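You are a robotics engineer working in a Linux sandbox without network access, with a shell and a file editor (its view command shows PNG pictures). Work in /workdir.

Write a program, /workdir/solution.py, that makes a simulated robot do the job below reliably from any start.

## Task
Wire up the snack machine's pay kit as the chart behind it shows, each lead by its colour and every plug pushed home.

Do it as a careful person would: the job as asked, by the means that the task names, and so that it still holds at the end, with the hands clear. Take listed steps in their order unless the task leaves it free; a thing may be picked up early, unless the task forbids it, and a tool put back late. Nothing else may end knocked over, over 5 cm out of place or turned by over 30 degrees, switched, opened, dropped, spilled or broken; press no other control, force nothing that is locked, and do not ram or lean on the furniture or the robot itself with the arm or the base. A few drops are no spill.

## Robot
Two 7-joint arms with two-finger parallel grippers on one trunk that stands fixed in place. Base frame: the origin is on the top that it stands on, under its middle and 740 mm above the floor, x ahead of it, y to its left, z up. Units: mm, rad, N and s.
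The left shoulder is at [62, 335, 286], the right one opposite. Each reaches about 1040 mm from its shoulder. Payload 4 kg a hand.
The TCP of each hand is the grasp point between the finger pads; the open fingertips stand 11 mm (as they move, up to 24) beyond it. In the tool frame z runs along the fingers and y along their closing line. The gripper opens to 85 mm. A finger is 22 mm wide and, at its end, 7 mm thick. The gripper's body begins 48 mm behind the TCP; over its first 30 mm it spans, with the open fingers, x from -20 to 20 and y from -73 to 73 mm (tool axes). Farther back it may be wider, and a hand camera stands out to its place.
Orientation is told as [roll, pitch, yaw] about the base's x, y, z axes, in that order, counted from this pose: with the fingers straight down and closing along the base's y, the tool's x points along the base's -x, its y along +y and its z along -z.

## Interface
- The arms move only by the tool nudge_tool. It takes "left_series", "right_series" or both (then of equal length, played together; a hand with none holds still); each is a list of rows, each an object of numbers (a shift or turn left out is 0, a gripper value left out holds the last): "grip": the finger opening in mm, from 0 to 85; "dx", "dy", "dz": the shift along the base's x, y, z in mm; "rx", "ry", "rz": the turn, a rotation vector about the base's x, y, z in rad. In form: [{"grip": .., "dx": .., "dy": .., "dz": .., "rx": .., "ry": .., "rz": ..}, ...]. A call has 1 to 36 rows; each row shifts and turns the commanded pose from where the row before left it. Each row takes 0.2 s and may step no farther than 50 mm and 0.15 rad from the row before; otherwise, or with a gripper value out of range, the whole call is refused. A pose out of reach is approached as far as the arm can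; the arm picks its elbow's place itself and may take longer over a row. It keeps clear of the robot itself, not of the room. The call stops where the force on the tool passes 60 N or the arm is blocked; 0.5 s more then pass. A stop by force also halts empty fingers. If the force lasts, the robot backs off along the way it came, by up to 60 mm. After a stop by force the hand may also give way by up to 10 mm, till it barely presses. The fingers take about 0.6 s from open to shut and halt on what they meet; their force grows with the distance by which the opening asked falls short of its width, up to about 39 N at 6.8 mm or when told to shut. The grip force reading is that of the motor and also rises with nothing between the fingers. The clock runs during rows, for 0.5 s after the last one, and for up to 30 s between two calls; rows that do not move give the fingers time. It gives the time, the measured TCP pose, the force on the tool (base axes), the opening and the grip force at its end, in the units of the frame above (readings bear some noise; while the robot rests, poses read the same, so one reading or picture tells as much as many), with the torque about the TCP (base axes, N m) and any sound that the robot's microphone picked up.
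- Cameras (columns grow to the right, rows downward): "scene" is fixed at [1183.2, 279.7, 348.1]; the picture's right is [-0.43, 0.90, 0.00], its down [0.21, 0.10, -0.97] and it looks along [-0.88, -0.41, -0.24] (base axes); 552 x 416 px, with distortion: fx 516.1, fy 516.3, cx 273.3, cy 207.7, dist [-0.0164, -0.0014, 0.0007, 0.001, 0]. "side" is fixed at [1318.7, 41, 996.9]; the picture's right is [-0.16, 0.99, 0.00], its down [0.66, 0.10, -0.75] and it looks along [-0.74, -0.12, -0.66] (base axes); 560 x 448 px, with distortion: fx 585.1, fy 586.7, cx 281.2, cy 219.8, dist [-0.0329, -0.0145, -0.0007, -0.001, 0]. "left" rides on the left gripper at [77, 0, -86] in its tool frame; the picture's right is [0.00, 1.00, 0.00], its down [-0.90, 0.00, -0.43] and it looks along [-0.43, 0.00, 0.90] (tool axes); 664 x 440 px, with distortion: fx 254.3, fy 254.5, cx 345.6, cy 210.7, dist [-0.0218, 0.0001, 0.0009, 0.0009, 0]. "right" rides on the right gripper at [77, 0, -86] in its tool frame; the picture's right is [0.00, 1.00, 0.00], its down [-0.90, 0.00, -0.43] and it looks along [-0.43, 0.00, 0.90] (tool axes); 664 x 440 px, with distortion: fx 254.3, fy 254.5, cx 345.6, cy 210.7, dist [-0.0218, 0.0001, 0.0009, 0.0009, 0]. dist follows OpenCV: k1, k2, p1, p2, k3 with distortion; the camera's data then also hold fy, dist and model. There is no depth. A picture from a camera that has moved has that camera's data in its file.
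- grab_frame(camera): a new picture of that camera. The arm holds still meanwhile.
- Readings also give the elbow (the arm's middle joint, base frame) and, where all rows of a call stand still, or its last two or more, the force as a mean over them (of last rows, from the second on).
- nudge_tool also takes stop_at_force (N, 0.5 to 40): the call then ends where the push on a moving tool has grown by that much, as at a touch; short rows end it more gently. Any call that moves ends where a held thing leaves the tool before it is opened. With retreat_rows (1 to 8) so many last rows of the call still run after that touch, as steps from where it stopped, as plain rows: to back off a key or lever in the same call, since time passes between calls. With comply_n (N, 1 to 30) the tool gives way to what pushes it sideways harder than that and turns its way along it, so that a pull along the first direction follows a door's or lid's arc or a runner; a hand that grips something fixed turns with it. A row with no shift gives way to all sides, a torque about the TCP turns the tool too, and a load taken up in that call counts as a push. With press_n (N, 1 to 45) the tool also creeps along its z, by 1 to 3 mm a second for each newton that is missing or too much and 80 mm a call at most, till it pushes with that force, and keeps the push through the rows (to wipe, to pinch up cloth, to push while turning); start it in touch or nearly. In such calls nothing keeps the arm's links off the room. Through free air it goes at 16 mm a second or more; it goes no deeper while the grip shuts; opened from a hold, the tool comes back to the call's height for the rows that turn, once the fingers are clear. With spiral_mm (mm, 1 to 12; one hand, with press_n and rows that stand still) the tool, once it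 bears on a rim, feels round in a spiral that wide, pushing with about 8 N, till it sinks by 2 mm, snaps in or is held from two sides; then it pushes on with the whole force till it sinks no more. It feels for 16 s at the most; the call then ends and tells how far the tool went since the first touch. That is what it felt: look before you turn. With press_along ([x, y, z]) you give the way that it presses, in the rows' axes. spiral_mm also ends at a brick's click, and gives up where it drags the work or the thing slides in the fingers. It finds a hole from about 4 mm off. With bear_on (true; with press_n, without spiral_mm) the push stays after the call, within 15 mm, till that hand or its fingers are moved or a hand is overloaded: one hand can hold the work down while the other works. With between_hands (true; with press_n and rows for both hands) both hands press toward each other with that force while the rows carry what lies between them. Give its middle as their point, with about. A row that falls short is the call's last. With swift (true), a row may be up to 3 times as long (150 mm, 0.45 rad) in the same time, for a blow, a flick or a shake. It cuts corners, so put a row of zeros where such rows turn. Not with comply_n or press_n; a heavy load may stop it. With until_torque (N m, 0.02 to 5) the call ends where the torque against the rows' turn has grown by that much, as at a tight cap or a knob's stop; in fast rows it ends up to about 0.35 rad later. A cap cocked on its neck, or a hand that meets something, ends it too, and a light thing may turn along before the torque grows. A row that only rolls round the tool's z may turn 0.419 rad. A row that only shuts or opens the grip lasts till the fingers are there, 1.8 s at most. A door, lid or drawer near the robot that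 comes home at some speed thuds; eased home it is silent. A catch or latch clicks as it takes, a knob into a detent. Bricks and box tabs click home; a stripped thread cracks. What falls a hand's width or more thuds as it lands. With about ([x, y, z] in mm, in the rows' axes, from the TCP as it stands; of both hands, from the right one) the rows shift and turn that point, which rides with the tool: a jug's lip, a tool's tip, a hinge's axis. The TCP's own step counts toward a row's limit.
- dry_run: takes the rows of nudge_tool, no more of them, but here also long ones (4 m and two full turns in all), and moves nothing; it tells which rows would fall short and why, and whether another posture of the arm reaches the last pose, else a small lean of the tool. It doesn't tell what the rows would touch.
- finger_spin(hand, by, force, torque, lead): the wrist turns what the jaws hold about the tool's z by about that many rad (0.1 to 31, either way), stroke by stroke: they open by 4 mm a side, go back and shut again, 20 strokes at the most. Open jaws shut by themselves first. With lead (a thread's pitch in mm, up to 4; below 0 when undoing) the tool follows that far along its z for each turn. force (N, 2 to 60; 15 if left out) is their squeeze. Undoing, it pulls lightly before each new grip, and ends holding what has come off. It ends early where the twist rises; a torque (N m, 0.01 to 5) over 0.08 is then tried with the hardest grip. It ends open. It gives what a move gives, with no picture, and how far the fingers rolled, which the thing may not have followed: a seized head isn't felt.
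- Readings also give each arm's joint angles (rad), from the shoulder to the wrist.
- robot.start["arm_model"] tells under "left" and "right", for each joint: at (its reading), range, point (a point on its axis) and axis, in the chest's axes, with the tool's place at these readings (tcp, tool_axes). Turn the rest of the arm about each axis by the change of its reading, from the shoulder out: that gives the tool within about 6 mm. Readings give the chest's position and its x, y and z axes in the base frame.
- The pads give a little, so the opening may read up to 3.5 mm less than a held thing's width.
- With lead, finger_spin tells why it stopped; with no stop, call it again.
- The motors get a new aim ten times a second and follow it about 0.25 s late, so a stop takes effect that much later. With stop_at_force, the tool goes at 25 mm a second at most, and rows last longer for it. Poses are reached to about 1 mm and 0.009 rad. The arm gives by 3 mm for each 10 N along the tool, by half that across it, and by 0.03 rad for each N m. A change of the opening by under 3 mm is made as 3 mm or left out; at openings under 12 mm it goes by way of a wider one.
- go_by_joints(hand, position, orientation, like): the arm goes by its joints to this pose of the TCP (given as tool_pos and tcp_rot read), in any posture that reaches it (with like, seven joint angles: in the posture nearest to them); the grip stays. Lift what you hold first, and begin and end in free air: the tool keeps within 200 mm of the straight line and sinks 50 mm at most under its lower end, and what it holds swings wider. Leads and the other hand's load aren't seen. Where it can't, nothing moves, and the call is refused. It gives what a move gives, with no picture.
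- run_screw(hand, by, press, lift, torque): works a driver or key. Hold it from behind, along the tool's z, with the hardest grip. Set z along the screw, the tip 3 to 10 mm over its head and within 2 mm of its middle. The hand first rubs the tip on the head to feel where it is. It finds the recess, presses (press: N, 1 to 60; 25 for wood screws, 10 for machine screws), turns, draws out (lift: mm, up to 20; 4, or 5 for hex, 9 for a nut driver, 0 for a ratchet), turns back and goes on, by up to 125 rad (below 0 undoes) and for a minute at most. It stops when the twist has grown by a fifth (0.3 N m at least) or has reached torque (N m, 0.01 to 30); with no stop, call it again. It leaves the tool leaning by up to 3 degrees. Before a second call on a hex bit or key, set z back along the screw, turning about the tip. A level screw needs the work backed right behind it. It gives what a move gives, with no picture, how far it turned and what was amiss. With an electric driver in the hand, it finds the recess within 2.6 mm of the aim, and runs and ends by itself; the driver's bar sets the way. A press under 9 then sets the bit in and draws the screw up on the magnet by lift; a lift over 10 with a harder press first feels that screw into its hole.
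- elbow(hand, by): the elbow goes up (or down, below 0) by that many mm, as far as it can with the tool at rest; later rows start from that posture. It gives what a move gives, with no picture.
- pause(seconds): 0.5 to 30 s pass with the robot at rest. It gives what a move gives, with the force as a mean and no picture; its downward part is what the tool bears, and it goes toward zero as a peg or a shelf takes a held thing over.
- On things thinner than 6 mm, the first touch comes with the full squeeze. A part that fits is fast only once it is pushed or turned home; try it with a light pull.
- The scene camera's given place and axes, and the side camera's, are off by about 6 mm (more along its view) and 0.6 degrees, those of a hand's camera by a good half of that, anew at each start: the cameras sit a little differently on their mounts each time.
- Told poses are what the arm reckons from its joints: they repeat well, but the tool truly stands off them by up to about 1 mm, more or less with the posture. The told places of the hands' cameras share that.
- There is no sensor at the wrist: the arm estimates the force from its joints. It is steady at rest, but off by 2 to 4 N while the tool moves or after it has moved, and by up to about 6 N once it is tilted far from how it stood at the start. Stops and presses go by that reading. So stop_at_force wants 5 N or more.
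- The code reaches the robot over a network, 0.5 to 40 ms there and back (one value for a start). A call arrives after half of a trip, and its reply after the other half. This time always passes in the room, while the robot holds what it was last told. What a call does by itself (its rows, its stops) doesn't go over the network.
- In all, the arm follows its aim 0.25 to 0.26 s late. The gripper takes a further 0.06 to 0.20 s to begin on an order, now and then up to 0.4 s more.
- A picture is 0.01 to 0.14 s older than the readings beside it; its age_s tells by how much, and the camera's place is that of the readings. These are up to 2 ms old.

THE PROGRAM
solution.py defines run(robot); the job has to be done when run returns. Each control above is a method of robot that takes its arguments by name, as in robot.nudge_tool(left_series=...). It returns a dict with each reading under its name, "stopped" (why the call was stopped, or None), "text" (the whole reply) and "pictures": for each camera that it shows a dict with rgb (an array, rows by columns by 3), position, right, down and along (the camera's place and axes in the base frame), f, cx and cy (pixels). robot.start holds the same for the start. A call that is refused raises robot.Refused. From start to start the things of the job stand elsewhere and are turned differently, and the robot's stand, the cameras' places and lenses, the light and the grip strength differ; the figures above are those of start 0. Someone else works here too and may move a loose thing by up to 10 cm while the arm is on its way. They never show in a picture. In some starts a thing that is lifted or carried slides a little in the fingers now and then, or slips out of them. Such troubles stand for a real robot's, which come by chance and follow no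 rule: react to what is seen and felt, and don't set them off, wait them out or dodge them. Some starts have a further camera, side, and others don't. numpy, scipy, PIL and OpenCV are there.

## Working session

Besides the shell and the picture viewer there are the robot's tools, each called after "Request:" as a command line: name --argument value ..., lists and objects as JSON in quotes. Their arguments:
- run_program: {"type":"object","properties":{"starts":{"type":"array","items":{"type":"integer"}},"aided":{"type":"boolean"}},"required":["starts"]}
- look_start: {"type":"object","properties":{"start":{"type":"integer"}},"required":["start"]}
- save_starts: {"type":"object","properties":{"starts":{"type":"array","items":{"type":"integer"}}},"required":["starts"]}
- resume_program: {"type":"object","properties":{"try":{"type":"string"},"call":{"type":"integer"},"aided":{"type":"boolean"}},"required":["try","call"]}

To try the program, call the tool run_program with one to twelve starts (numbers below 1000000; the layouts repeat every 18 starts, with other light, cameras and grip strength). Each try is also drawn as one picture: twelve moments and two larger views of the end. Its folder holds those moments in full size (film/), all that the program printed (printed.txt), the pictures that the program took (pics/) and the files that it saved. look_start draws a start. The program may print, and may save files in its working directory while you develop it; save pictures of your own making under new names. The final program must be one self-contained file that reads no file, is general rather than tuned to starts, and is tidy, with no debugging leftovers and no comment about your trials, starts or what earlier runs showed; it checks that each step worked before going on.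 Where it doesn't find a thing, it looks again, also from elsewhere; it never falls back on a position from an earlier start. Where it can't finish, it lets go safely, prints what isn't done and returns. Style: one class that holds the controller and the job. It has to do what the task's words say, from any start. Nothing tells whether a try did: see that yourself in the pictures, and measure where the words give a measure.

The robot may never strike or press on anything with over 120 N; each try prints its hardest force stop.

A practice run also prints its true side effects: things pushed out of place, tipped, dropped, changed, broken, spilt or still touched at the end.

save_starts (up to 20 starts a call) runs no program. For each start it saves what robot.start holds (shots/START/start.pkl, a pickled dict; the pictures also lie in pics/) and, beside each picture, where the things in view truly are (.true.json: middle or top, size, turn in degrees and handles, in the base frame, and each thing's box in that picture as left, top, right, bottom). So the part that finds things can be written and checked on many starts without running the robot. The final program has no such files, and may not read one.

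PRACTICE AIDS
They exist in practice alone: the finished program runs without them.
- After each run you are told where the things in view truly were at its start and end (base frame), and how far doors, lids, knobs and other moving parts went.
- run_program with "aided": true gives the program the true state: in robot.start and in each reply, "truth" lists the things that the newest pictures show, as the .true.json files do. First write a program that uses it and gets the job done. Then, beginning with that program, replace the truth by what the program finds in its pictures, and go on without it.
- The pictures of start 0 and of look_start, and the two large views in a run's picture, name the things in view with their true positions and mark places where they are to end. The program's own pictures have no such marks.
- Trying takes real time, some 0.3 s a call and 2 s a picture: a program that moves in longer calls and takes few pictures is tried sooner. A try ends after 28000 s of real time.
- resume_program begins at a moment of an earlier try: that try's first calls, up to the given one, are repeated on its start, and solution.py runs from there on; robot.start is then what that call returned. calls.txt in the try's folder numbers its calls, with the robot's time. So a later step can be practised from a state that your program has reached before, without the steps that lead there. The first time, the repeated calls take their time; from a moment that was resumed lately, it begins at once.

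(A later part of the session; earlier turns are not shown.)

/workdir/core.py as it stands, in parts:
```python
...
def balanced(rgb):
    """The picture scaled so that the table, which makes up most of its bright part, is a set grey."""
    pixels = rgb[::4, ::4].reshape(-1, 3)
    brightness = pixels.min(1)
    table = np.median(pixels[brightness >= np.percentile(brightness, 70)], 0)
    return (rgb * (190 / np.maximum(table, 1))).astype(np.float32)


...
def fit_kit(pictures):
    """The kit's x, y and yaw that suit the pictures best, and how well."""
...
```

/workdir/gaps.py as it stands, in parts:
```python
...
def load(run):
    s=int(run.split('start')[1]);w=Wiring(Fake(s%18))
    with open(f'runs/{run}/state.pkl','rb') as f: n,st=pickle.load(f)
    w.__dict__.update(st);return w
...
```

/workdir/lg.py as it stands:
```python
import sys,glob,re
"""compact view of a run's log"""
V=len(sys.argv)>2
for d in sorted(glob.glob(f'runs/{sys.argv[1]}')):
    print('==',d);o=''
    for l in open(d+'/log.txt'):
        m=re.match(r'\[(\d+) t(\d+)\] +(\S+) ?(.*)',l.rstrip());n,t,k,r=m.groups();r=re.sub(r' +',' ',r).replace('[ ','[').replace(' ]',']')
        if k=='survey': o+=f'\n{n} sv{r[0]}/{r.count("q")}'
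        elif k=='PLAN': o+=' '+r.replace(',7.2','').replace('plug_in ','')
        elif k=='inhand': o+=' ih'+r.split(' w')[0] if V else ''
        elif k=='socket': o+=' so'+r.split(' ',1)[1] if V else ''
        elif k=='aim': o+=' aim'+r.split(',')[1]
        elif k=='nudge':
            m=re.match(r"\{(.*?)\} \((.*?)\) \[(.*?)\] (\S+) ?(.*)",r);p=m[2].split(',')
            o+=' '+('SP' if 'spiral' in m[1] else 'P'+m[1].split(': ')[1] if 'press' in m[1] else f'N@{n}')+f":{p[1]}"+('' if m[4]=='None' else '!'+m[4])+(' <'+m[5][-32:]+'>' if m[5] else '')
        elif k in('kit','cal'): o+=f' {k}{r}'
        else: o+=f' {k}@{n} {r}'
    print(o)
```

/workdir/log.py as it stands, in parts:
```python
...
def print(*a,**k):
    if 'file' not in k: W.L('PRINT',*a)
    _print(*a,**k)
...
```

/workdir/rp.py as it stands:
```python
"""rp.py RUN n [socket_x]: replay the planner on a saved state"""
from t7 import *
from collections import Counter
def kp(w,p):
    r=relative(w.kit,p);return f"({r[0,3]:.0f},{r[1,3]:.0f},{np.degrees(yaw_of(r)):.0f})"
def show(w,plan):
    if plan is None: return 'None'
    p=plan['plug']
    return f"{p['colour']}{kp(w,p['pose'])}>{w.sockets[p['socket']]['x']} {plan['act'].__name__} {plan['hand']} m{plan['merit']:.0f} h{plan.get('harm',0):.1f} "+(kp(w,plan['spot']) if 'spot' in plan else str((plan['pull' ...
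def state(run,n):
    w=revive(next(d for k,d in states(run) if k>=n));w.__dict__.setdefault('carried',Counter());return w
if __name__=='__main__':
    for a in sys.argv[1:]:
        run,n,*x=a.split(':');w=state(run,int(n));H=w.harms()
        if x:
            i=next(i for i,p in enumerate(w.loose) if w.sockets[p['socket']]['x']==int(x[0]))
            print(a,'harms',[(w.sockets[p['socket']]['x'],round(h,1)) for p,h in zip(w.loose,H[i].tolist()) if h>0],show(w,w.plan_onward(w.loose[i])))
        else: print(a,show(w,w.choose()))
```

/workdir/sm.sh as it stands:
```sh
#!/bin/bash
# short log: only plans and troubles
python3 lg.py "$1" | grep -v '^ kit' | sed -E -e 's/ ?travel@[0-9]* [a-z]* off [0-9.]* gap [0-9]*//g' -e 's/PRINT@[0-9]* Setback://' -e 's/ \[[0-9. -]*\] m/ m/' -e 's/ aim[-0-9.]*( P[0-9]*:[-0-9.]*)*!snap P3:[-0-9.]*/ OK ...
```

```bash
cd /workdir && sed -n 860,1329p core.py
```

```text
    def reach_socket(self, hand, socket):
        back = -standoff(PLUGGING_GRIPS[:, 0])
        merit, joints = self.reach_plugs(hand, self.home(socket)[None], PLUGGING_GRIPS, (0, back, 0), (0, back - 4, 22))
        return merit[0], joints[0]

    def other_plugs(self, plug):
        poses = [other["pose"] for other in self.loose if other is not plug] + [self.home(i) for i in self.seated]
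        return np.array(poses + [frame()])

    def meets_plug(self, tools, plugs):
        """Whether fingers that come down to these tool poses meet a plug at any of those poses."""
        balls = place(plugs, [[0, -20, 0], [0, -7, 0], [0, 7, 0]]).reshape(-1, 3)
        return np.any([self.ball_gap(*self.hand_balls(frame(z=rise) @ tools, NARROW), balls, 10) < 0
                       for rise in np.linspace(0, LIFT[2], 5)], 0)

    def reach_loose(self, hand, plug, grips):
        merit, joints = self.reach_table(hand, plug["pose"][None], grips)
        blocked = self.meets_plug(plug["pose"] @ grasp_pose(*grips.T), self.other_plugs(plug))
        return np.where(blocked, -np.inf, merit[0]), joints[0]

    def lie(self, plug, pose=None):
        """How the plug's lead lies, now or with the plug carried to the pose: the part that moves with the plug,
        the plug's body, its rank in a pile, and the places of both ends along the boxes, also with the plug home."""
        socket = self.sockets[plug["socket"]]
        pose, carried = (plug["pose"], self.carried[plug["socket"]]) if pose is None else (pose, np.inf)
        (x, partner), (y, _) = relative(self.kit, np.array([pose, plug["partner"]]))[:, :2, 3].T
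        return {"colour": plug["colour"], "lead": lead_curve(pose, plug["partner"], socket["length"])[:85],
                "body": place(pose, [[0, 8, 0], [0, -15, 0]])[:, :2], "layer": (carried, -y),
                "ends": (x, partner), "homeward": (socket["x"], partner)}

    def harm_done(self, plug, poses):
        """For each pose that the plug may be carried to, how much that hinders each loose plug."""
        before, others = self.lie(plug), [self.lie(other) for other in self.loose]
        return np.array([[hindrance(before, after, other) for other in others]
                         for after in (self.lie(plug, pose) for pose in poses)]).reshape(-1, len(others))

    def harm_suffered(self, plug, poses):
        """For each pose of the plug, how much it is hindered by each loose plug's going home."""
        moves = [(self.lie(other), self.lie(other, self.home(other["socket"]))) for other in self.loose]
        return np.array([[hindrance(*move, lie) for move in moves]
                         for lie in (self.lie(plug, pose) for pose in poses)]).reshape(-1, len(moves))

    def harms(self):
        """How much the going home of each loose plug (rows) hinders each other one (columns)."""
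        return np.concatenate([self.harm_done(plug, [self.home(plug["socket"])]) for plug in self.loose])

    def passes(self, plug, poses):
        """For each pose, past how many other plugs, loose or home, the plug would be carried."""
        now, then = relative(self.kit, plug["pose"])[0, 3], relative(self.kit, poses)[:, 0, 3, None]
        others = relative(self.kit, self.other_plugs(plug))[:-1, 0, 3]
        return ((now < others) != (then < others)).sum(1)

    def crowding(self, plug, poses, room):
        """By how much the poses lack the given room from other leads and from the arches before the sockets."""
        arches = [place(self.home(i), lattice([0], np.arange(-120, 0, 10), [0])) for i in self.seated]
        points = np.concatenate([foreign(self.leads, plug["colour"])[::2]] + arches)
        return np.maximum(0, room - cdist(poses[:, :2, 3], points[:, :2]).min(1))

    def spots_for(self, socket):
        """Spots on the table, and the merit of the way from each straight into the socket."""
        if "spots" not in self.sockets[socket]:
            spots = self.kit @ frame(*lattice(np.arange(-330, 331, 30), [-48, -65, -90, -120, -160, -200, -240]).T, PLUG_Z)
            onward = np.full(len(spots), -np.inf)
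            for hand in HANDS:
                grips = PLUGGING_GRIPS[np.isfinite(self.reach_socket(hand, socket)[0])]
                if len(grips):
                    onward = np.maximum(onward, self.reach_table(hand, spots, grips[[0, -1]])[0].max(1))
            self.sockets[socket]["spots"] = spots, onward
        return self.sockets[socket]["spots"]

    def plan_direct(self, plug):
        """Plans that take the plug from where it lies into its socket."""
        plans = []
        for hand in HANDS:
            take, above = self.reach_loose(hand, plug, PLUGGING_GRIPS)
            put, entries = self.reach_socket(hand, plug["socket"])
            merit = np.minimum(take, put) - 0.3 * np.abs(PLUGGING_GRIPS[:, 0] - 17) - 10 * (hand == "left")
            plans += [{"act": self.plug_in, "merit": merit[i], "hand": hand, "grip": PLUGGING_GRIPS[i],
                       "above": above[i], "entry": entries[i]} for i in np.flatnonzero(np.isfinite(merit))]
        return plans

    def plan_by_table(self, plug, aside=False):
        """Plans that lay the plug on a clear spot: one nearer to going into its socket, or out of the other leads' way."""
        socket = self.sockets[plug["socket"]]
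        spots, onward = self.spots_for(plug["socket"])
        good = np.isfinite(onward)
        rest = apart(np.r_[spots, [plug["pose"]]][:, None], spots[good]).min(1, initial=1000)
        cost = np.where(good, -2 * np.minimum(onward, 20), 60 + rest[:-1] / 2) + apart(spots, self.home(plug["socket"])) / 10
        way, span = apart(spots, plug["pose"]), apart(spots, plug["partner"])
        crooked = abs(yaw_of(relative(self.kit, plug["pose"]))) > 0.45
        clear = ((apart(spots[:, None], self.other_plugs(plug)).min(1) > 50) & (way > 25) & (way < 260)
                 & (span < max(socket["length"] - 150, apart(plug["pose"], plug["partner"])))
                 & (aside | crooked | good | (rest[:-1] < rest[-1] - 60)))
        if not clear.any():
            return []
        spots, cost = spots[clear], (cost + way / 10)[clear]
        # A plug that is laid beyond its lead's other end twists the lead.
        side = np.sign(socket["x"] - self.sockets[plug["socket"] ^ 1]["x"])
        harm = self.harm_done(plug, spots).sum(1) + (side * (spots - plug["partner"])[:, :3, 3] @ self.kit[:3, 0] < 50)
        if aside:
            harms = self.harms()
            column = np.array([other is plug for other in self.loose])
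            harm += order_costs(np.where(column, self.harm_suffered(plug, spots)[..., None], harms)).min(1)
            harm += self.passes(plug, spots)
            cost += np.where(harm < order_costs(harms).min() - 0.3, 0, np.inf) + np.maximum(0, relative(self.kit, spots)[:, 1, 3] + 90)
        cost += (150 if aside else 60) * harm + 2.5 * self.crowding(plug, spots, 35) + 15 * self.crowding(plug, spots, 25)
        few = [i for i in np.argsort(cost)[:70] if np.isfinite(cost[i])]
        plans = []
        for hand in HANDS if few else ():
            take, above = self.reach_loose(hand, plug, MOVING_GRIPS)
            take = np.minimum(take, 20) - np.abs(MOVING_GRIPS - [5, 0, 4, 3]) @ [0.5, 0.1, 1, 0] - 5 * (hand == "left")
            leaders = {tuple(MOVING_GRIPS[i, :2]): i for i in np.argsort(take) if np.isfinite(take[i])}
            best = sorted(leaders.values(), key=lambda i: -take[i])[:4]
            if best:
                put, entries = self.reach_table(hand, spots[few], MOVING_GRIPS[best])
                merit = take[best] + np.minimum(put, 15) - cost[few, None]
                plans += [{"act": self.relocate, "merit": merit[i, j], "hand": hand, "grip": MOVING_GRIPS[best[j]],
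                           "above": above[best[j]], "entry": entries[i, j], "spot": spots[few[i]], "harm": harm[few[i]]}
                          for i, j in np.argwhere(np.isfinite(merit))]
        return plans

    def plan_pull(self, plug):
        """Plans that draw a plug which the fingers cannot get at out into the open by its cable."""
        holds = self.trace_cable(plug)
        if not len(holds):
            return []
        at, bearing, way = lattice(range(len(holds)), np.radians(np.arange(-75, 76, 25)), [50, 80, 120]).T
        at = at.astype(int)
        pulls = -way[:, None] * (holds[at] @ frame(yaw=bearing))[:, :3, 1]
        # The cable is stiff: a plug near the fingers keeps its place to them, one farther off trails behind.
        slack = holds[at, :3, 3] - plug["pose"][:3, 3]
        length = np.linalg.norm(slack, axis=1, keepdims=True)
        trailed = slack * (pulls * slack).sum(1, keepdims=True) / length ** 2
        ends = frame(*(trailed + (pulls - trailed) * np.clip(1.3 - length / 200, 0.2, 1)).T) @ plug["pose"]
        cost = apart(ends, self.kit @ frame(y=-130)) / 2 + way / 5 + length[:, 0] / 10
        cost += 3 * self.crowding(plug, ends, 38) + 4 * self.crowding(plug, holds, 30)[at]
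        cost += 2 * np.maximum(0, 50 - apart(ends[:, None], self.other_plugs(plug)).min(1))
        cost += 20 * self.harm_suffered(plug, ends).sum(1) + 3 * np.maximum(0, relative(self.kit, ends)[:, 1, 3] + 60)
        cost[place(np.linalg.inv(self.kit), holds[at, :3, 3] + pulls)[:, 1] < -300] = np.inf
        cost = cost[:, None] + np.abs(CABLE_GRIPS[:, 0]) / 3 + 20 * (CABLE_GRIPS[:, 1] % 180 != 0)
        tools = holds[:, None] @ grasp_pose(*CABLE_GRIPS.T)
        cost[self.meets_plug(tools, np.r_[self.other_plugs(plug), [plug["pose"]]])[at]] = np.inf
        plans = []
        for hand in HANDS:
            worth = np.minimum(self.reach_table(hand, holds, CABLE_GRIPS)[0][at], 15) - cost
            i, grip = np.unravel_index(np.argsort(-worth, axis=None)[:min(150, np.isfinite(worth).sum())], worth.shape)
            if len(i):
                start = tools[at[i], grip]
                drawn = frame(*pulls[i].T) @ start
                merit, above = self.reach(hand, [frame(*LIFT) @ drawn, drawn, (drawn + start) / 2, start, frame(*LIFT) @ start])
                merit = np.minimum(merit, 15) - cost[i, grip]
                plans += [{"act": self.pull, "merit": merit[j], "hand": hand, "above": above[j], "tool": start[j],
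                           "pull": pulls[i[j]]} for j in np.flatnonzero(np.isfinite(merit))]
        return plans

    def best_of(self, plug, plans):
        """The best plan for which a free way is found. After failures, chance has a say."""
        doubt = 4 * self.failures[plug["socket"]]
        for plan in sorted(plans, key=lambda plan: doubt * self.random.normal() - plan["merit"])[:4]:
            if "grip" in plan:
                hand, held = plan["hand"], np.linalg.inv(grasp_pose(*plan["grip"]))
                plan["way"] = self.route(hand, plan["above"], plan["entry"], PARKS[OTHER[hand]], 2 * PLUG_HALF[0], held)
            if plan.get("way", True):
                return dict(plan, plug=plug)
        return None

    def plan_onward(self, plug):
        """The plan that does the most to get this plug home."""
        planners = [self.plan_direct, self.plan_by_table, self.plan_pull]
        remedy = self.plan_pull if covered(plug, self.leads) else self.remedies.get(plug["socket"])
        for planner in sorted(planners, key=lambda planner: planner != remedy):
            plan = self.best_of(plug, planner(plug))
            if plan is not None:
                return dict(plan, last_resort=remedy == self.plan_pull)
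        return None

    def choose(self):
        """The next move. Outer sockets go first, but no lead is laid over a plug that is still to be taken."""
        if not self.loose:
            return None
        self.loose.sort(key=lambda plug: (self.failures[plug["socket"]] // 3, -abs(self.sockets[plug["socket"]]["x"])))
        harms = self.harms()
        for plug, harm in zip(self.loose, harms.sum(1)):
            plan = self.plan_onward(plug) if harm < 0.25 else None
            if plan is not None and plan.get("harm", 0) < 0.5:
                return plan
        asides = [self.best_of(plug, self.plan_by_table(plug, aside=True)) for plug in self.loose
                  if not covered(plug, self.leads) and self.failures[plug["socket"]] < 3]
        if any(asides):
            plan = max(filter(None, asides), key=lambda plan: plan["merit"])
            self.failures[plan["plug"]["socket"]] += 1
            return plan
        plans = [(cost + plan.get("harm", 0) + self.failures[plug["socket"]] / 6, plan)
                 for plug, cost in zip(self.loose, order_costs(harms)) if (plan := self.plan_onward(plug))]
        return min(plans, key=lambda entry: entry[0], default=(0, None))[1]

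    # ------------------------------------------------------------------ handling

    def plug_in_hand(self, hand, picture, colour):
        """How far the held plug is off its noted pose, across and along it; it must not have slid far."""
        pose = self.tool(hand) @ self.held
        offset, quality = fit_plug(picture, tint(picture["rgb"], colour),
                                   lambda rows: pose @ frame(rows[:, 0], rows[:, 1], 0, 0, rows[:, 2]), np.zeros(3), [1, 3, 0.1])
        if quality < 0.55 or abs(offset[1]) > 3.5 or abs(offset[2]) > 0.17:
            raise RuntimeError(f"the {colour} plug does not sit right in the fingers")
        return offset[:2]

    def approach(self, plan):
        self.take_turn(plan["hand"])
        self.grip(plan["hand"], NARROW)
        self.travel(plan["hand"], plan["above"])

    def close_on(self, hand, goal, least, most, opening=0):
        """Lowers the tool to the goal and shuts the fingers on something of the given width."""
        self.move(hand, frame(z=30) @ goal, stop_at_force=12)
        self.move(hand, goal, within=0.5, stop_at_force=10)
        self.nudge(hand, [{"grip": opening}, {}])
        if not least < self.opening(hand) < most:
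            raise RuntimeError(f"the fingers closed to {self.opening(hand)} mm, not on what they were meant to")

    def flatten(self, hand):
        """Presses a lightly held plug onto the table, so that it turns flat between the pads, and grips it firmly."""
        self.nudge(hand, [{}] * 14, press_n=18, press_along=[0, 0, -1])
        self.nudge(hand, [{"grip": 0}, {}])
        self.nudge(hand, [{}] * 8, press_n=3, press_along=[0, 0, -1])

    def sight_again(self, plug, picture):
        """The plug as it shows in a closer picture, in which other leads may hide a part of it."""
        pose, colour = plug["pose"], plug["colour"]
        for seen in self.find_plugs(picture, [colour]):
            if apart(seen["pose"], pose) < 14 and seen["pose"][:3, 1] @ pose[:3, 1] > 0.97:
                return seen
        seen = sighting(picture, tint(picture["rgb"], colour), [*pose[:2, 3], yaw_of(pose)], [3, 3, 0.08])
        if seen["quality"] < 0.4:
            raise RuntimeError(f"the {colour} plug is no longer where it was seen")
        return seen

    def way_up(self, hand, plug, grip, leads):
        """Shifts that lift the plug. It is first drawn back from under a lead that would ride on its tip."""
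        if not lead_within(plug, leads, 10, 42, 10, 16):
            return [LIFT]
        back = plug["pose"][:3, :3] @ (0, -28, 1)
        tools = frame(*np.transpose([back, back + LIFT])) @ plug["pose"] @ grasp_pose(*grip)
        joints, reached = self.inverse(hand, tools, np.tile(self.joints(hand), (2, 1)))
        gaps, _ = self.clearance(hand, joints, self.joints(OTHER[hand]), NARROW)
        if reached.all() and gaps.min() > 3 and self.room_gap(*self.hand_balls(tools, NARROW)).min() > 1:
            return [back, LIFT]
        return None

    def pick(self, plan):
        hand, plug, grip = plan["hand"], plan["plug"], plan["grip"].copy()
        self.approach(plan)
        picture = self.look(hand)
        plug.update(self.sight_again(plug, picture))
        leads = self.find_leads([picture])
        self.remedies[plug["socket"]] = self.plan_pull
        way_up = self.way_up(hand, plug, grip, leads)
        if (covered(plug, leads) or not way_up) and not plan.get("last_resort"):
            raise RuntimeError(f"another lead lies over the {plug['colour']} plug")
        # The pads stay clear of a lead that lies beside the plug.
        reach = PAD_HALF_WIDTH + 3
        if lead_within(plug, leads, -grip[2] - reach, -grip[2] + reach, NARROW / 2 + 10, NARROW / 2 + 10):
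            grip[3] = max(grip[3], 5.3)
        if plan["act"] == self.plug_in and (plug["tipped"] or plug["socket"] in self.askew):
            self.close_on(hand, plug["pose"] @ grasp_pose(*grip[:3], 7), 15.9, 18.3, opening=15.3)
            self.flatten(hand)
        else:
            self.close_on(hand, plug["pose"] @ grasp_pose(*grip), 15.7, 18)
        del self.remedies[plug["socket"]]
        # The pads square the plug, so only its place and pitch between them stay as they were.
        nominal = np.linalg.inv(grasp_pose(*grip))
        error = relative(nominal, relative(self.tool(hand), plug["pose"]))
        self.held = nominal @ frame(0, error[1, 3], error[2, 3], 0, error[2, 1])
        for shift in way_up or [LIFT]:
            self.move(hand, frame(*shift) @ self.tool(hand))

    def expect_plug(self, hand):
        if self.opening(hand) < 12:
            raise RuntimeError("the plug slipped out of the fingers")

    def carry(self, hand, way):
        for stop in way:
            self.travel(hand, stop)
            self.expect_plug(hand)

    def hold_at(self, hand, pose, **options):
        self.move(hand, pose @ np.linalg.inv(self.held), **options)

    def let_go(self, hand):
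        self.nudge(hand, [{"grip": NARROW}, {}])
        self.held = None
        self.shift(hand, LIFT)

    def lay_down(self, hand, spot):
        self.hold_at(hand, frame(z=15) @ spot)
        self.shift(hand, [0, 0, spot[2, 3] + 0.5 - (self.tool(hand) @ self.held)[2, 3]], stop_at_force=6)
        self.let_go(hand)

    def expect_no_lead(self, picture, socket):
        """Makes sure that no other lead hangs between the held plug and its socket, where it would be pinched."""
        strip = place(self.home(socket), lattice(np.arange(-8, 9), [-PLUG_HOME_Y], np.arange(-10, 40)))
        view = np.nan_to_num(sample(picture["rgb"], project(picture, strip)[None]))
        for colour in set(COLOURS) - {self.sockets[socket]["colour"]}:
            if coloured(view, colour).sum() > 30:
                self.remedies[socket] = self.plan_pull
                raise RuntimeError(f"the {colour} lead hangs before the socket")

    def aim(self, hand, socket, distance):
        """Sights the socket past the held plug; gives the pose that the plug will have when it is home."""
        home = self.home(socket)
        for _ in range(3):
            self.hold_at(hand, home @ frame(y=-distance), within=0.7)
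            picture = self.look(hand)
            self.expect_no_lead(picture, socket)
            sight = self.plug_in_hand(hand, picture, self.sockets[socket]["colour"])
            offset, quality = fit_socket(picture, self.kit, self.sockets[socket], 5)
            if quality < 0.5:
                break
            aimed, home = home, self.home(socket) @ frame(*(offset - sight))
            if abs(relative(aimed, home)[0, 3]) < 2:
                break
        return home

    def press(self, hand, goal, force, idle):
        """Presses the held plug along the goal's y, turning it to the goal's bearing and easing it of side loads."""
        tool, load = self.tool(hand), (self.force(hand) - idle) @ goal[:3, :3]
        turn = turn_between(tool @ self.held, goal) + goal[:3, 0] * DROOP * (force + load[1])
        ease = goal[:3, :3] @ ((load - np.clip(load, -3, 3)) * [0.4, 0, 0.3])
        tip = place(tool @ self.held, [[0, PLUG_HALF[1] + PLUG_TIP / 2, 0]])[0] - tool[:3, 3]
        self.nudge(hand, rows_of(ease, turn, 4) + [{}] * 6, press_n=force, press_along=goal[:3, 1].tolist(), about=tip.tolist())

    def push(self, hand, goal):
        """Presses the plug in, harder by steps while it goes on, and eases off; tells whether it snapped home."""
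        idle, snaps = self.force(hand), self.heard["snap"]
        for force, near in PUSHES:
            self.press(hand, goal, force, idle)
            short = -relative(goal, self.tool(hand) @ self.held)[1, 3]
            if self.heard["snap"] > snaps or short > near or self.opening(hand) < 12:
                break
        self.press(hand, goal, 3, idle)
        return self.heard["snap"] > snaps

    def plug_in(self, plan):
        hand, plug, distance = plan["hand"], plan["plug"], standoff(plan["grip"][0])
        self.pick(plan)
        self.carry(hand, plan["way"])
        self.askew.add(plug["socket"])
        home = self.aim(hand, plug["socket"], distance)
        for x, z in PROBES:
            self.hold_at(hand, home @ frame(x, -PLUG_TIP - 4, z), within=0.3)
            if self.push(hand, home @ frame(x, 0, z)):
                self.seated.add(plug["socket"])
                self.askew.remove(plug["socket"])
                self.plugged[plug["socket"]] = {"hand": hand, "above": plan["entry"], "tool": self.tool(hand),
                                                "held": self.held, "pushes": 1}
                return self.let_go(hand)
            self.expect_plug(hand)
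        self.hold_at(hand, home @ frame(y=-distance))
        if self.failures[plug["socket"]]:
            self.remedies[plug["socket"]] = self.plan_by_table
        raise RuntimeError(f"the {plug['colour']} plug did not go home")

    def push_again(self, socket):
        """Takes hold of a plug that may have been drawn part way out, and pushes it home."""
        plan = self.plugged[socket]
        plan["pushes"] += 1
        self.approach(plan)
        try:
            self.close_on(plan["hand"], plan["tool"], 15.7, 18)
            self.held = plan["held"]
            self.push(plan["hand"], plan["tool"] @ self.held)
        finally:
            self.let_go(plan["hand"])

    def relocate(self, plan):
        self.pick(plan)
        self.carry(plan["hand"], plan["way"])
        self.lay_down(plan["hand"], plan["spot"])
        self.carried[plan["plug"]["socket"]] = self.reading["time"]

    def pull(self, plan):
        hand = plan["hand"]
        self.remedies.pop(plan["plug"]["socket"], None)
        self.approach(plan)
        self.close_on(hand, plan["tool"], 1, 12)
        self.shift(hand, [0, 0, 5])
        self.shift(hand, plan["pull"], stop_at_force=6)
        self.expect_free(hand)
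        self.let_go(hand)

    def put_back(self, plan):
        """Lays the held plug where it was taken from."""
        hand = plan["hand"]
        pose = self.tool(hand) @ self.held
        if apart(pose, self.home(plan["plug"]["socket"])) < PLUG_TIP + 4:
            self.shift(hand, -(PLUG_TIP + 4) * pose[:3, 1])
        self.shift(hand, [0, 0, 20])
        self.travel(hand, plan["above"])
        self.lay_down(hand, plan["plug"]["pose"])

    def recover(self, plan):
        """Gets the hand empty and clear after a step that did not work."""
        hand = plan["hand"]
        if self.held is not None and self.opening(hand) > 12:
            try:
                return self.put_back(plan)
            except RuntimeError:
                self.shift(hand, [0, 0, PLUG_Z + 1 - (self.tool(hand) @ self.held)[2, 3]], stop_at_force=6)
        if self.tool(hand)[2, 3] < 75 or self.held is not None:
            self.let_go(hand)

    # ------------------------------------------------------------------ the job

    def prepare(self):
        for hand in HANDS:
            self.shift(hand, [0, 0, max(0, CHART_TOP + 35 - self.tool(hand)[2, 3])])
        for hand in HANDS:
            self.travel(hand, PARKS[hand])
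        self.read_chart(self.find_kit())
        for hand in HANDS[::-1]:
            self.calibrate(hand)
        self.find_sockets()

    def advance(self, anew):
        """Looks the table over and makes the best move."""
        self.survey(anew)
        plan = self.choose()
        if plan is None:
            raise RuntimeError("no loose plug is seen within reach")
        try:
            plan["act"](plan)
        except RuntimeError:
            socket = plan["plug"]["socket"]
            self.failures[socket] += 1
            if self.failures[socket] % 4 == 0:
                self.remedies[socket] = self.plan_pull
            self.recover(plan)
            raise

    def wire(self):
        setbacks = 0
        for _ in range(50):
            try:
                if len(self.seated) == len(self.sockets) or self.heard["pop"] or setbacks % 3 == 2:
                    for socket in self.check_seated():
                        if self.plugged[socket]["pushes"] < 3:
                            self.push_again(socket)
                    if len(self.seated) == len(self.sockets) and not self.heard["pop"]:
                        return
                self.advance(anew=setbacks > 0)
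                setbacks = 0
            except RuntimeError as trouble:
                print(f"Setback: {trouble}.")
                setbacks += 1
                if setbacks > 9:
                    return

    def run(self):
        for step in (lambda: (self.prepare(), self.wire()), lambda: self.take_turn("left"), lambda: self.take_turn("right")):
            try:
                step()
            except RuntimeError as trouble:
                print(f"Giving up: {trouble}.")
        missing = [name for i, name in enumerate(SOCKET_NAMES) if i not in self.seated]
        print(f"Not done: no plug is home in {', '.join(missing)}." if missing else "All eight plugs are home.")


def run(robot):
    Wiring(robot).run()
```

```bash
cd /workdir && cat kq.py kv.py; cat dev.py; ls; ls tries 2>/dev/null | tail -5
```

```text
from rp import *
import glob
def masked(p):
    p=dict(p,rgb=p['rgb'].copy());b=p['rgb'][int(p['cy'])+25:];b[b.max(2)<75]=np.nan;return p
def first(run,k):
    out=[]
    with open(f'runs/{run}/shots.pkl','rb') as f:
        for _ in range(k):
            try:p=pickle.load(f)
            except EOFError:break
            p['raw']=cv2.imdecode(p.pop('png'),1);p['rgb']=balanced(p['raw']);p['position']=np.array(p['position']);out.append(p)
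    return out
if __name__=='__main__':
  for d in sorted(sum((glob.glob('runs/'+a) for a in sys.argv[1:]),[])):
    run=d[5:];S=first(run,5);F=[p for p in S if p['cam'] not in HANDS];H=[p for p in S if p['cam'] in HANDS]
    s=int(run.split('start')[1])%18;true=np.array([310.5,36.5] if s in(0,1,2,3,4,9,10,11,12,13,14) else [452,178])
    o=[]
    for P in [F]+[[masked(p)] for p in H[:3 if run=='032_start41' else 1]]:
        f,q=fit_kit(P);o.append(f'{q:.2f} ({f[0]-true[0]:.0f},{f[1]-true[1]:.0f},{np.degrees(f[2])-45:.1f})')
    print(run,len(F),*o,flush=True)
from kq import *
ims=[]
for run in ('032_start41','028_start23'):
    p=masked([p for p in first(run,5) if p['cam'] in HANDS][0]);f,q=fit_kit([p]);pts,ex=kit_pattern()
    px=project(p,place(frame(f[0],f[1],0,f[2]),pts))
    rgb=p['rgb']/255;look=np.dstack([np.log(rgb.mean(2)+.03),2*np.ptp(rgb,axis=2)/(rgb.max(2)+.15)]);look=cv2.GaussianBlur(look,(0,0),1)
    v=sample(look,px[None])[0];k=~np.isnan(v[:,0]);print(run,q,k.mean(),np.corrcoef(v[k,0],ex[k,0])[0,1],np.corrcoef(v[k,1],ex[k,1])[0,1],p['position'])
    for e in np.unique(ex[:,0]): m=k&(ex[:,0]==e);print('  ',round(np.exp(e)-.03,2),m.sum(),(np.exp(v[m,0])-.03).mean().round(2),v[m,1].mean().round(2),end=';')
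    print()
    im=np.ascontiguousarray(np.nan_to_num(p['rgb'],nan=0)[...,::-1].clip(0,255).astype(np.uint8))
    for (x,y),kk in zip(px,k): cv2.circle(im,(int(x),int(y)),1,(255,0,255) if kk else (0,255,255),-1)
    ims.append(im)
cv2.imwrite('v/s.png',np.hstack(ims))


import pickle,time
class Rec:
    def __init__(s,robot): s.r=robot;s.start=robot.start;s.Refused=robot.Refused;s.last=robot.start;s.n=0;s.pics=0
    def __getattr__(s,name):
        def call(**kw):
            r=getattr(s.r,name)(**kw);s.n+=1
            if name=='grab_frame':
                s.pics+=1;p=dict(r['pictures'][kw['camera']]);p['cam']=kw['camera'];p['n']=s.n
                p['read']={k:v for k,v in s.last.items() if k not in('pictures','text','arm_model')}
                p['png']=cv2.imencode('.png',p.pop('rgb'))[1]
                with open('shots.pkl','ab') as f: pickle.dump(p,f)
            elif name!='dry_run':
                s.last=r
                with open('reads.pkl','ab') as f: pickle.dump((s.n,name,kw,{k:v for k,v in r.items() if k not in('pictures','arm_model')}),f)
            return r
        return call
am7.py
armfit.py
armfit2.py
ba.pkl
ba.py
ba2.pkl
ba2.py
base.py
core.py
core_016.py
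core_020.py
core_025.py
core_026.py
core_029.py
core_032.py
crop.py
dev.py
e1.py
e10.py
e11.py
e12.py
e13.py
e14.py
e15.py
e16.py
e17.py
e18.py
e2.py
e3.py
e4.py
e5.py
e6.py
e7.py
e8.py
e9.py
ed.py
exp.py
exp1.py
fake.py
fit.py
gaps.py
geo.py
handview.py
ih.py
kin.py
kitfind.py
kits.pkl
kits2.pkl
kq.py
kv.py
lg.py
log.py
mont.py
pa.txt
pb.txt
pics
plantest.py
pt1.txt
pt2.txt
reach.py
resume.py
rm.py
rp.py
runs
shots
sm.sh
solution.py
start0
strip.py
t1.py
t2.py
t3.py
t4.py
t5.py
t6.py
t7.py
t8.py
top.py
v
vs.py
why.py
zs.py
```

```bash
cd /workdir && ls shots; for d in shots/*; do echo -n "$d: "; ls $d/pics | grep -c side.png; done | tr '\n' ' '; echo; ls runs | wc -l; ./sm.sh '032_*' 150 | grep -i -E "leant|setback|giving|start" | head -60
```

```text
0
1
10
11
12
13
14
15
16
17
2
3
4
5
6
7
8
9
shots/0: 1 shots/1: 1 shots/10: 1 shots/11: 1 shots/12: 1 shots/13: 1 shots/14: 1 shots/15: 1 shots/16: 1 shots/17: 1 shots/2: 1 shots/3: 1 shots/4: 1 shots/5: 1 shots/6: 1 shots/7: 1 shots/8: 1 shots/9: 1 
94
== runs/032_start36
== runs/032_start38
== runs/032_start39
== runs/032_start41
== runs/032_start42
== runs/032_start45
== runs/032_start46
== runs/032_start61
== runs/032_start62
== runs/032_start69
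== runs/032_start70
== runs/032_start71
```

Request:
save_starts --starts '[500,501,502,503,504,505,506,507,508,509,510,511,512,513,514,515,516,517,518,519]'

```text
shots/500: start.pkl, pics/000_scene.true.json, pics/000_right.true.json, pics/000_left.true.json, pics/000_side.true.json
shots/501: start.pkl, pics/000_scene.true.json, pics/000_right.true.json, pics/000_left.true.json, pics/000_side.true.json
shots/502: start.pkl, pics/000_scene.true.json, pics/000_right.true.json, pics/000_left.true.json, pics/000_side.true.json
shots/503: start.pkl, pics/000_scene.true.json, pics/000_right.true.json, pics/000_left.true.json, pics/000_side.true.json
shots/504: start.pkl, pics/000_scene.true.json, pics/000_right.true.json, pics/000_left.true.json, pics/000_side.true.json
shots/505: start.pkl, pics/000_scene.true.json, pics/000_right.true.json, pics/000_left.true.json, pics/000_side.true.json
shots/506: start.pkl, pics/000_scene.true.json, pics/000_right.true.json, pics/000_left.true.json, pics/000_side.true.json
shots/507: start.pkl, pics/000_scene.true.json, pics/000_right.true.json, pics/000_left.true.json, pics/000_side.true.json
shots/508: start.pkl, pics/000_scene.true.json, pics/000_right.true.json, pics/000_left.true.json, pics/000_side.true.json
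shots/509: start.pkl, pics/000_scene.true.json, pics/000_right.true.json, pics/000_left.true.json, pics/000_side.true.json
shots/510: start.pkl, pics/000_scene.true.json, pics/000_right.true.json, pics/000_left.true.json, pics/000_side.true.json
shots/511: start.pkl, pics/000_scene.true.json, pics/000_right.true.json, pics/000_left.true.json, pics/000_side.true.json
shots/512: start.pkl, pics/000_scene.true.json, pics/000_right.true.json, pics/000_left.true.json, pics/000_side.true.json
shots/513: start.pkl, pics/000_scene.true.json, pics/000_right.true.json, pics/000_left.true.json, pics/000_side.true.json
shots/514: start.pkl, pics/000_scene.true.json, pics/000_right.true.json, pics/000_left.true.json, pics/000_side.true.json
shots/515: start.pkl, pics/000_scene.true.json, pics/000_right.true.json, pics/000_left.true.json, pics/000_side.true.json
shots/516: start.pkl, pics/000_scene.true.json, pics/000_right.true.json, pics/000_left.true.json, pics/000_side.true.json
shots/517: start.pkl, pics/000_scene.true.json, pics/000_right.true.json, pics/000_left.true.json, pics/000_side.true.json
shots/518: start.pkl, pics/000_scene.true.json, pics/000_right.true.json, pics/000_left.true.json, pics/000_side.true.json
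shots/519: start.pkl, pics/000_scene.true.json, pics/000_right.true.json, pics/000_left.true.json, pics/000_side.true.json
```

```bash
cd /workdir && cat > ks.py <<'EOF'
import sys,pickle,json,glob,time
from core import *
def startpic(s,cam):
    p=dict(pickle.load(open(f'shots/{s}/start.pkl','rb'))['pictures'][cam]);p['rgb']=balanced(p['rgb']);p['position']=np.array(p['position']);return p
def true(s): return np.array([310.5,36.5] if s%18 in(0,1,2,3,4,9,10,11,12,13,14) else [452,178])
if __name__=='__main__':
  for s in map(int,sys.argv[1:]):
    o=[]
    for cams in(('scene',),('scene','side')):
        t=time.time();f,q=fit_kit([startpic(s,c) for c in cams]);o.append(f'{q:.2f} ({f[0]-true(s)[0]:.0f},{f[1]-true(s)[1]:.0f},{np.degrees(f[2])-45:.1f}) {time.time()-t:.1f}s')
    print(s,s%18,np.round(startpic(s,'scene')['position']),*o,flush=True)
EOF
(python3 ks.py $(seq 500 509) > pa.txt &  python3 ks.py $(seq 510 519) > pb.txt; wait; cat pa.txt pb.txt)
python3 - <<'EOF'
import cv2,numpy as np
ims=[cv2.resize(cv2.imread(f'/workdir/shots/{s}/pics/000_scene.png'),(384,290)) for s in range(500,520)]
cv2.imwrite('/workdir/v/s.png',np.vstack([np.hstack(ims[i:i+5]) for i in range(0,20,5)]))
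EOF
```

```text
500 14 [ 330. -810.  630.] 0.74 (-8,11,0.6) 1.8s 0.68 (-5,8,0.0) 3.3s
501 15 [1220.  156.  738.] 0.67 (10,7,-0.2) 1.5s 0.58 (8,8,-0.5) 3.0s
502 16 [1277.  415.  530.] 0.77 (-12,8,0.3) 1.6s 0.60 (-6,8,0.0) 3.0s
503 17 [1123.  130.  843.] 0.53 (-269,-358,8.1) 1.6s 0.53 (12,10,-0.6) 3.2s
504 0 [1130.   70.  657.] 0.52 (-21,27,-1.5) 1.6s 0.54 (-8,9,1.3) 3.1s
505 1 [1207.  194.  364.] 0.81 (6,-1,1.0) 1.6s 0.70 (4,0,0.5) 3.2s
506 2 [1148.  369.  334.] 0.78 (23,6,0.2) 1.6s 0.63 (7,7,-1.2) 3.3s
507 3 [1176.  -59.  602.] 0.72 (-11,-2,-0.4) 1.6s 0.63 (8,1,-0.4) 3.1s
508 4 [1186.  171.  494.] 0.70 (6,-5,0.0) 1.6s 0.66 (-6,1,-1.1) 3.1s
509 5 [1230.  563.  356.] 0.74 (20,5,0.0) 1.5s 0.72 (17,1,0.2) 2.9s
510 6 [ 537. -596.  733.] 0.64 (-14,-16,1.8) 1.8s 0.64 (-11,-1,0.3) 3.3s
511 7 [1229.  571.  340.] 0.76 (-18,2,0.2) 1.5s 0.79 (-10,4,-0.3) 3.0s
512 8 [1242.  170.  702.] 0.77 (0,12,-1.0) 1.6s 0.70 (-5,14,-0.5) 2.9s
513 9 [1155.  324.  397.] 0.79 (8,3,1.0) 1.5s 0.69 (-6,1,0.0) 3.0s
514 10 [935. 223. 822.] 0.69 (-4,11,0.3) 1.5s 0.75 (-3,10,0.6) 2.9s
515 11 [1110.  400.  330.] 0.63 (-18,-12,0.8) 1.5s 0.71 (-5,5,-0.2) 3.1s
516 12 [1225.  188.  372.] 0.66 (-10,23,-1.5) 1.7s 0.65 (12,11,0.1) 3.1s
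517 13 [1203.  205.  393.] 0.83 (12,3,-0.6) 1.6s 0.61 (-0,3,-1.3) 3.1s
518 14 [  464. -1099.   844.] 0.61 (1,-29,2.3) 1.5s 0.49 (-18,2,-0.2) 3.0s
519 15 [1344.  332.  421.] 0.78 (18,12,-0.8) 1.6s 0.62 (12,9,-1.0) 3.1s
```

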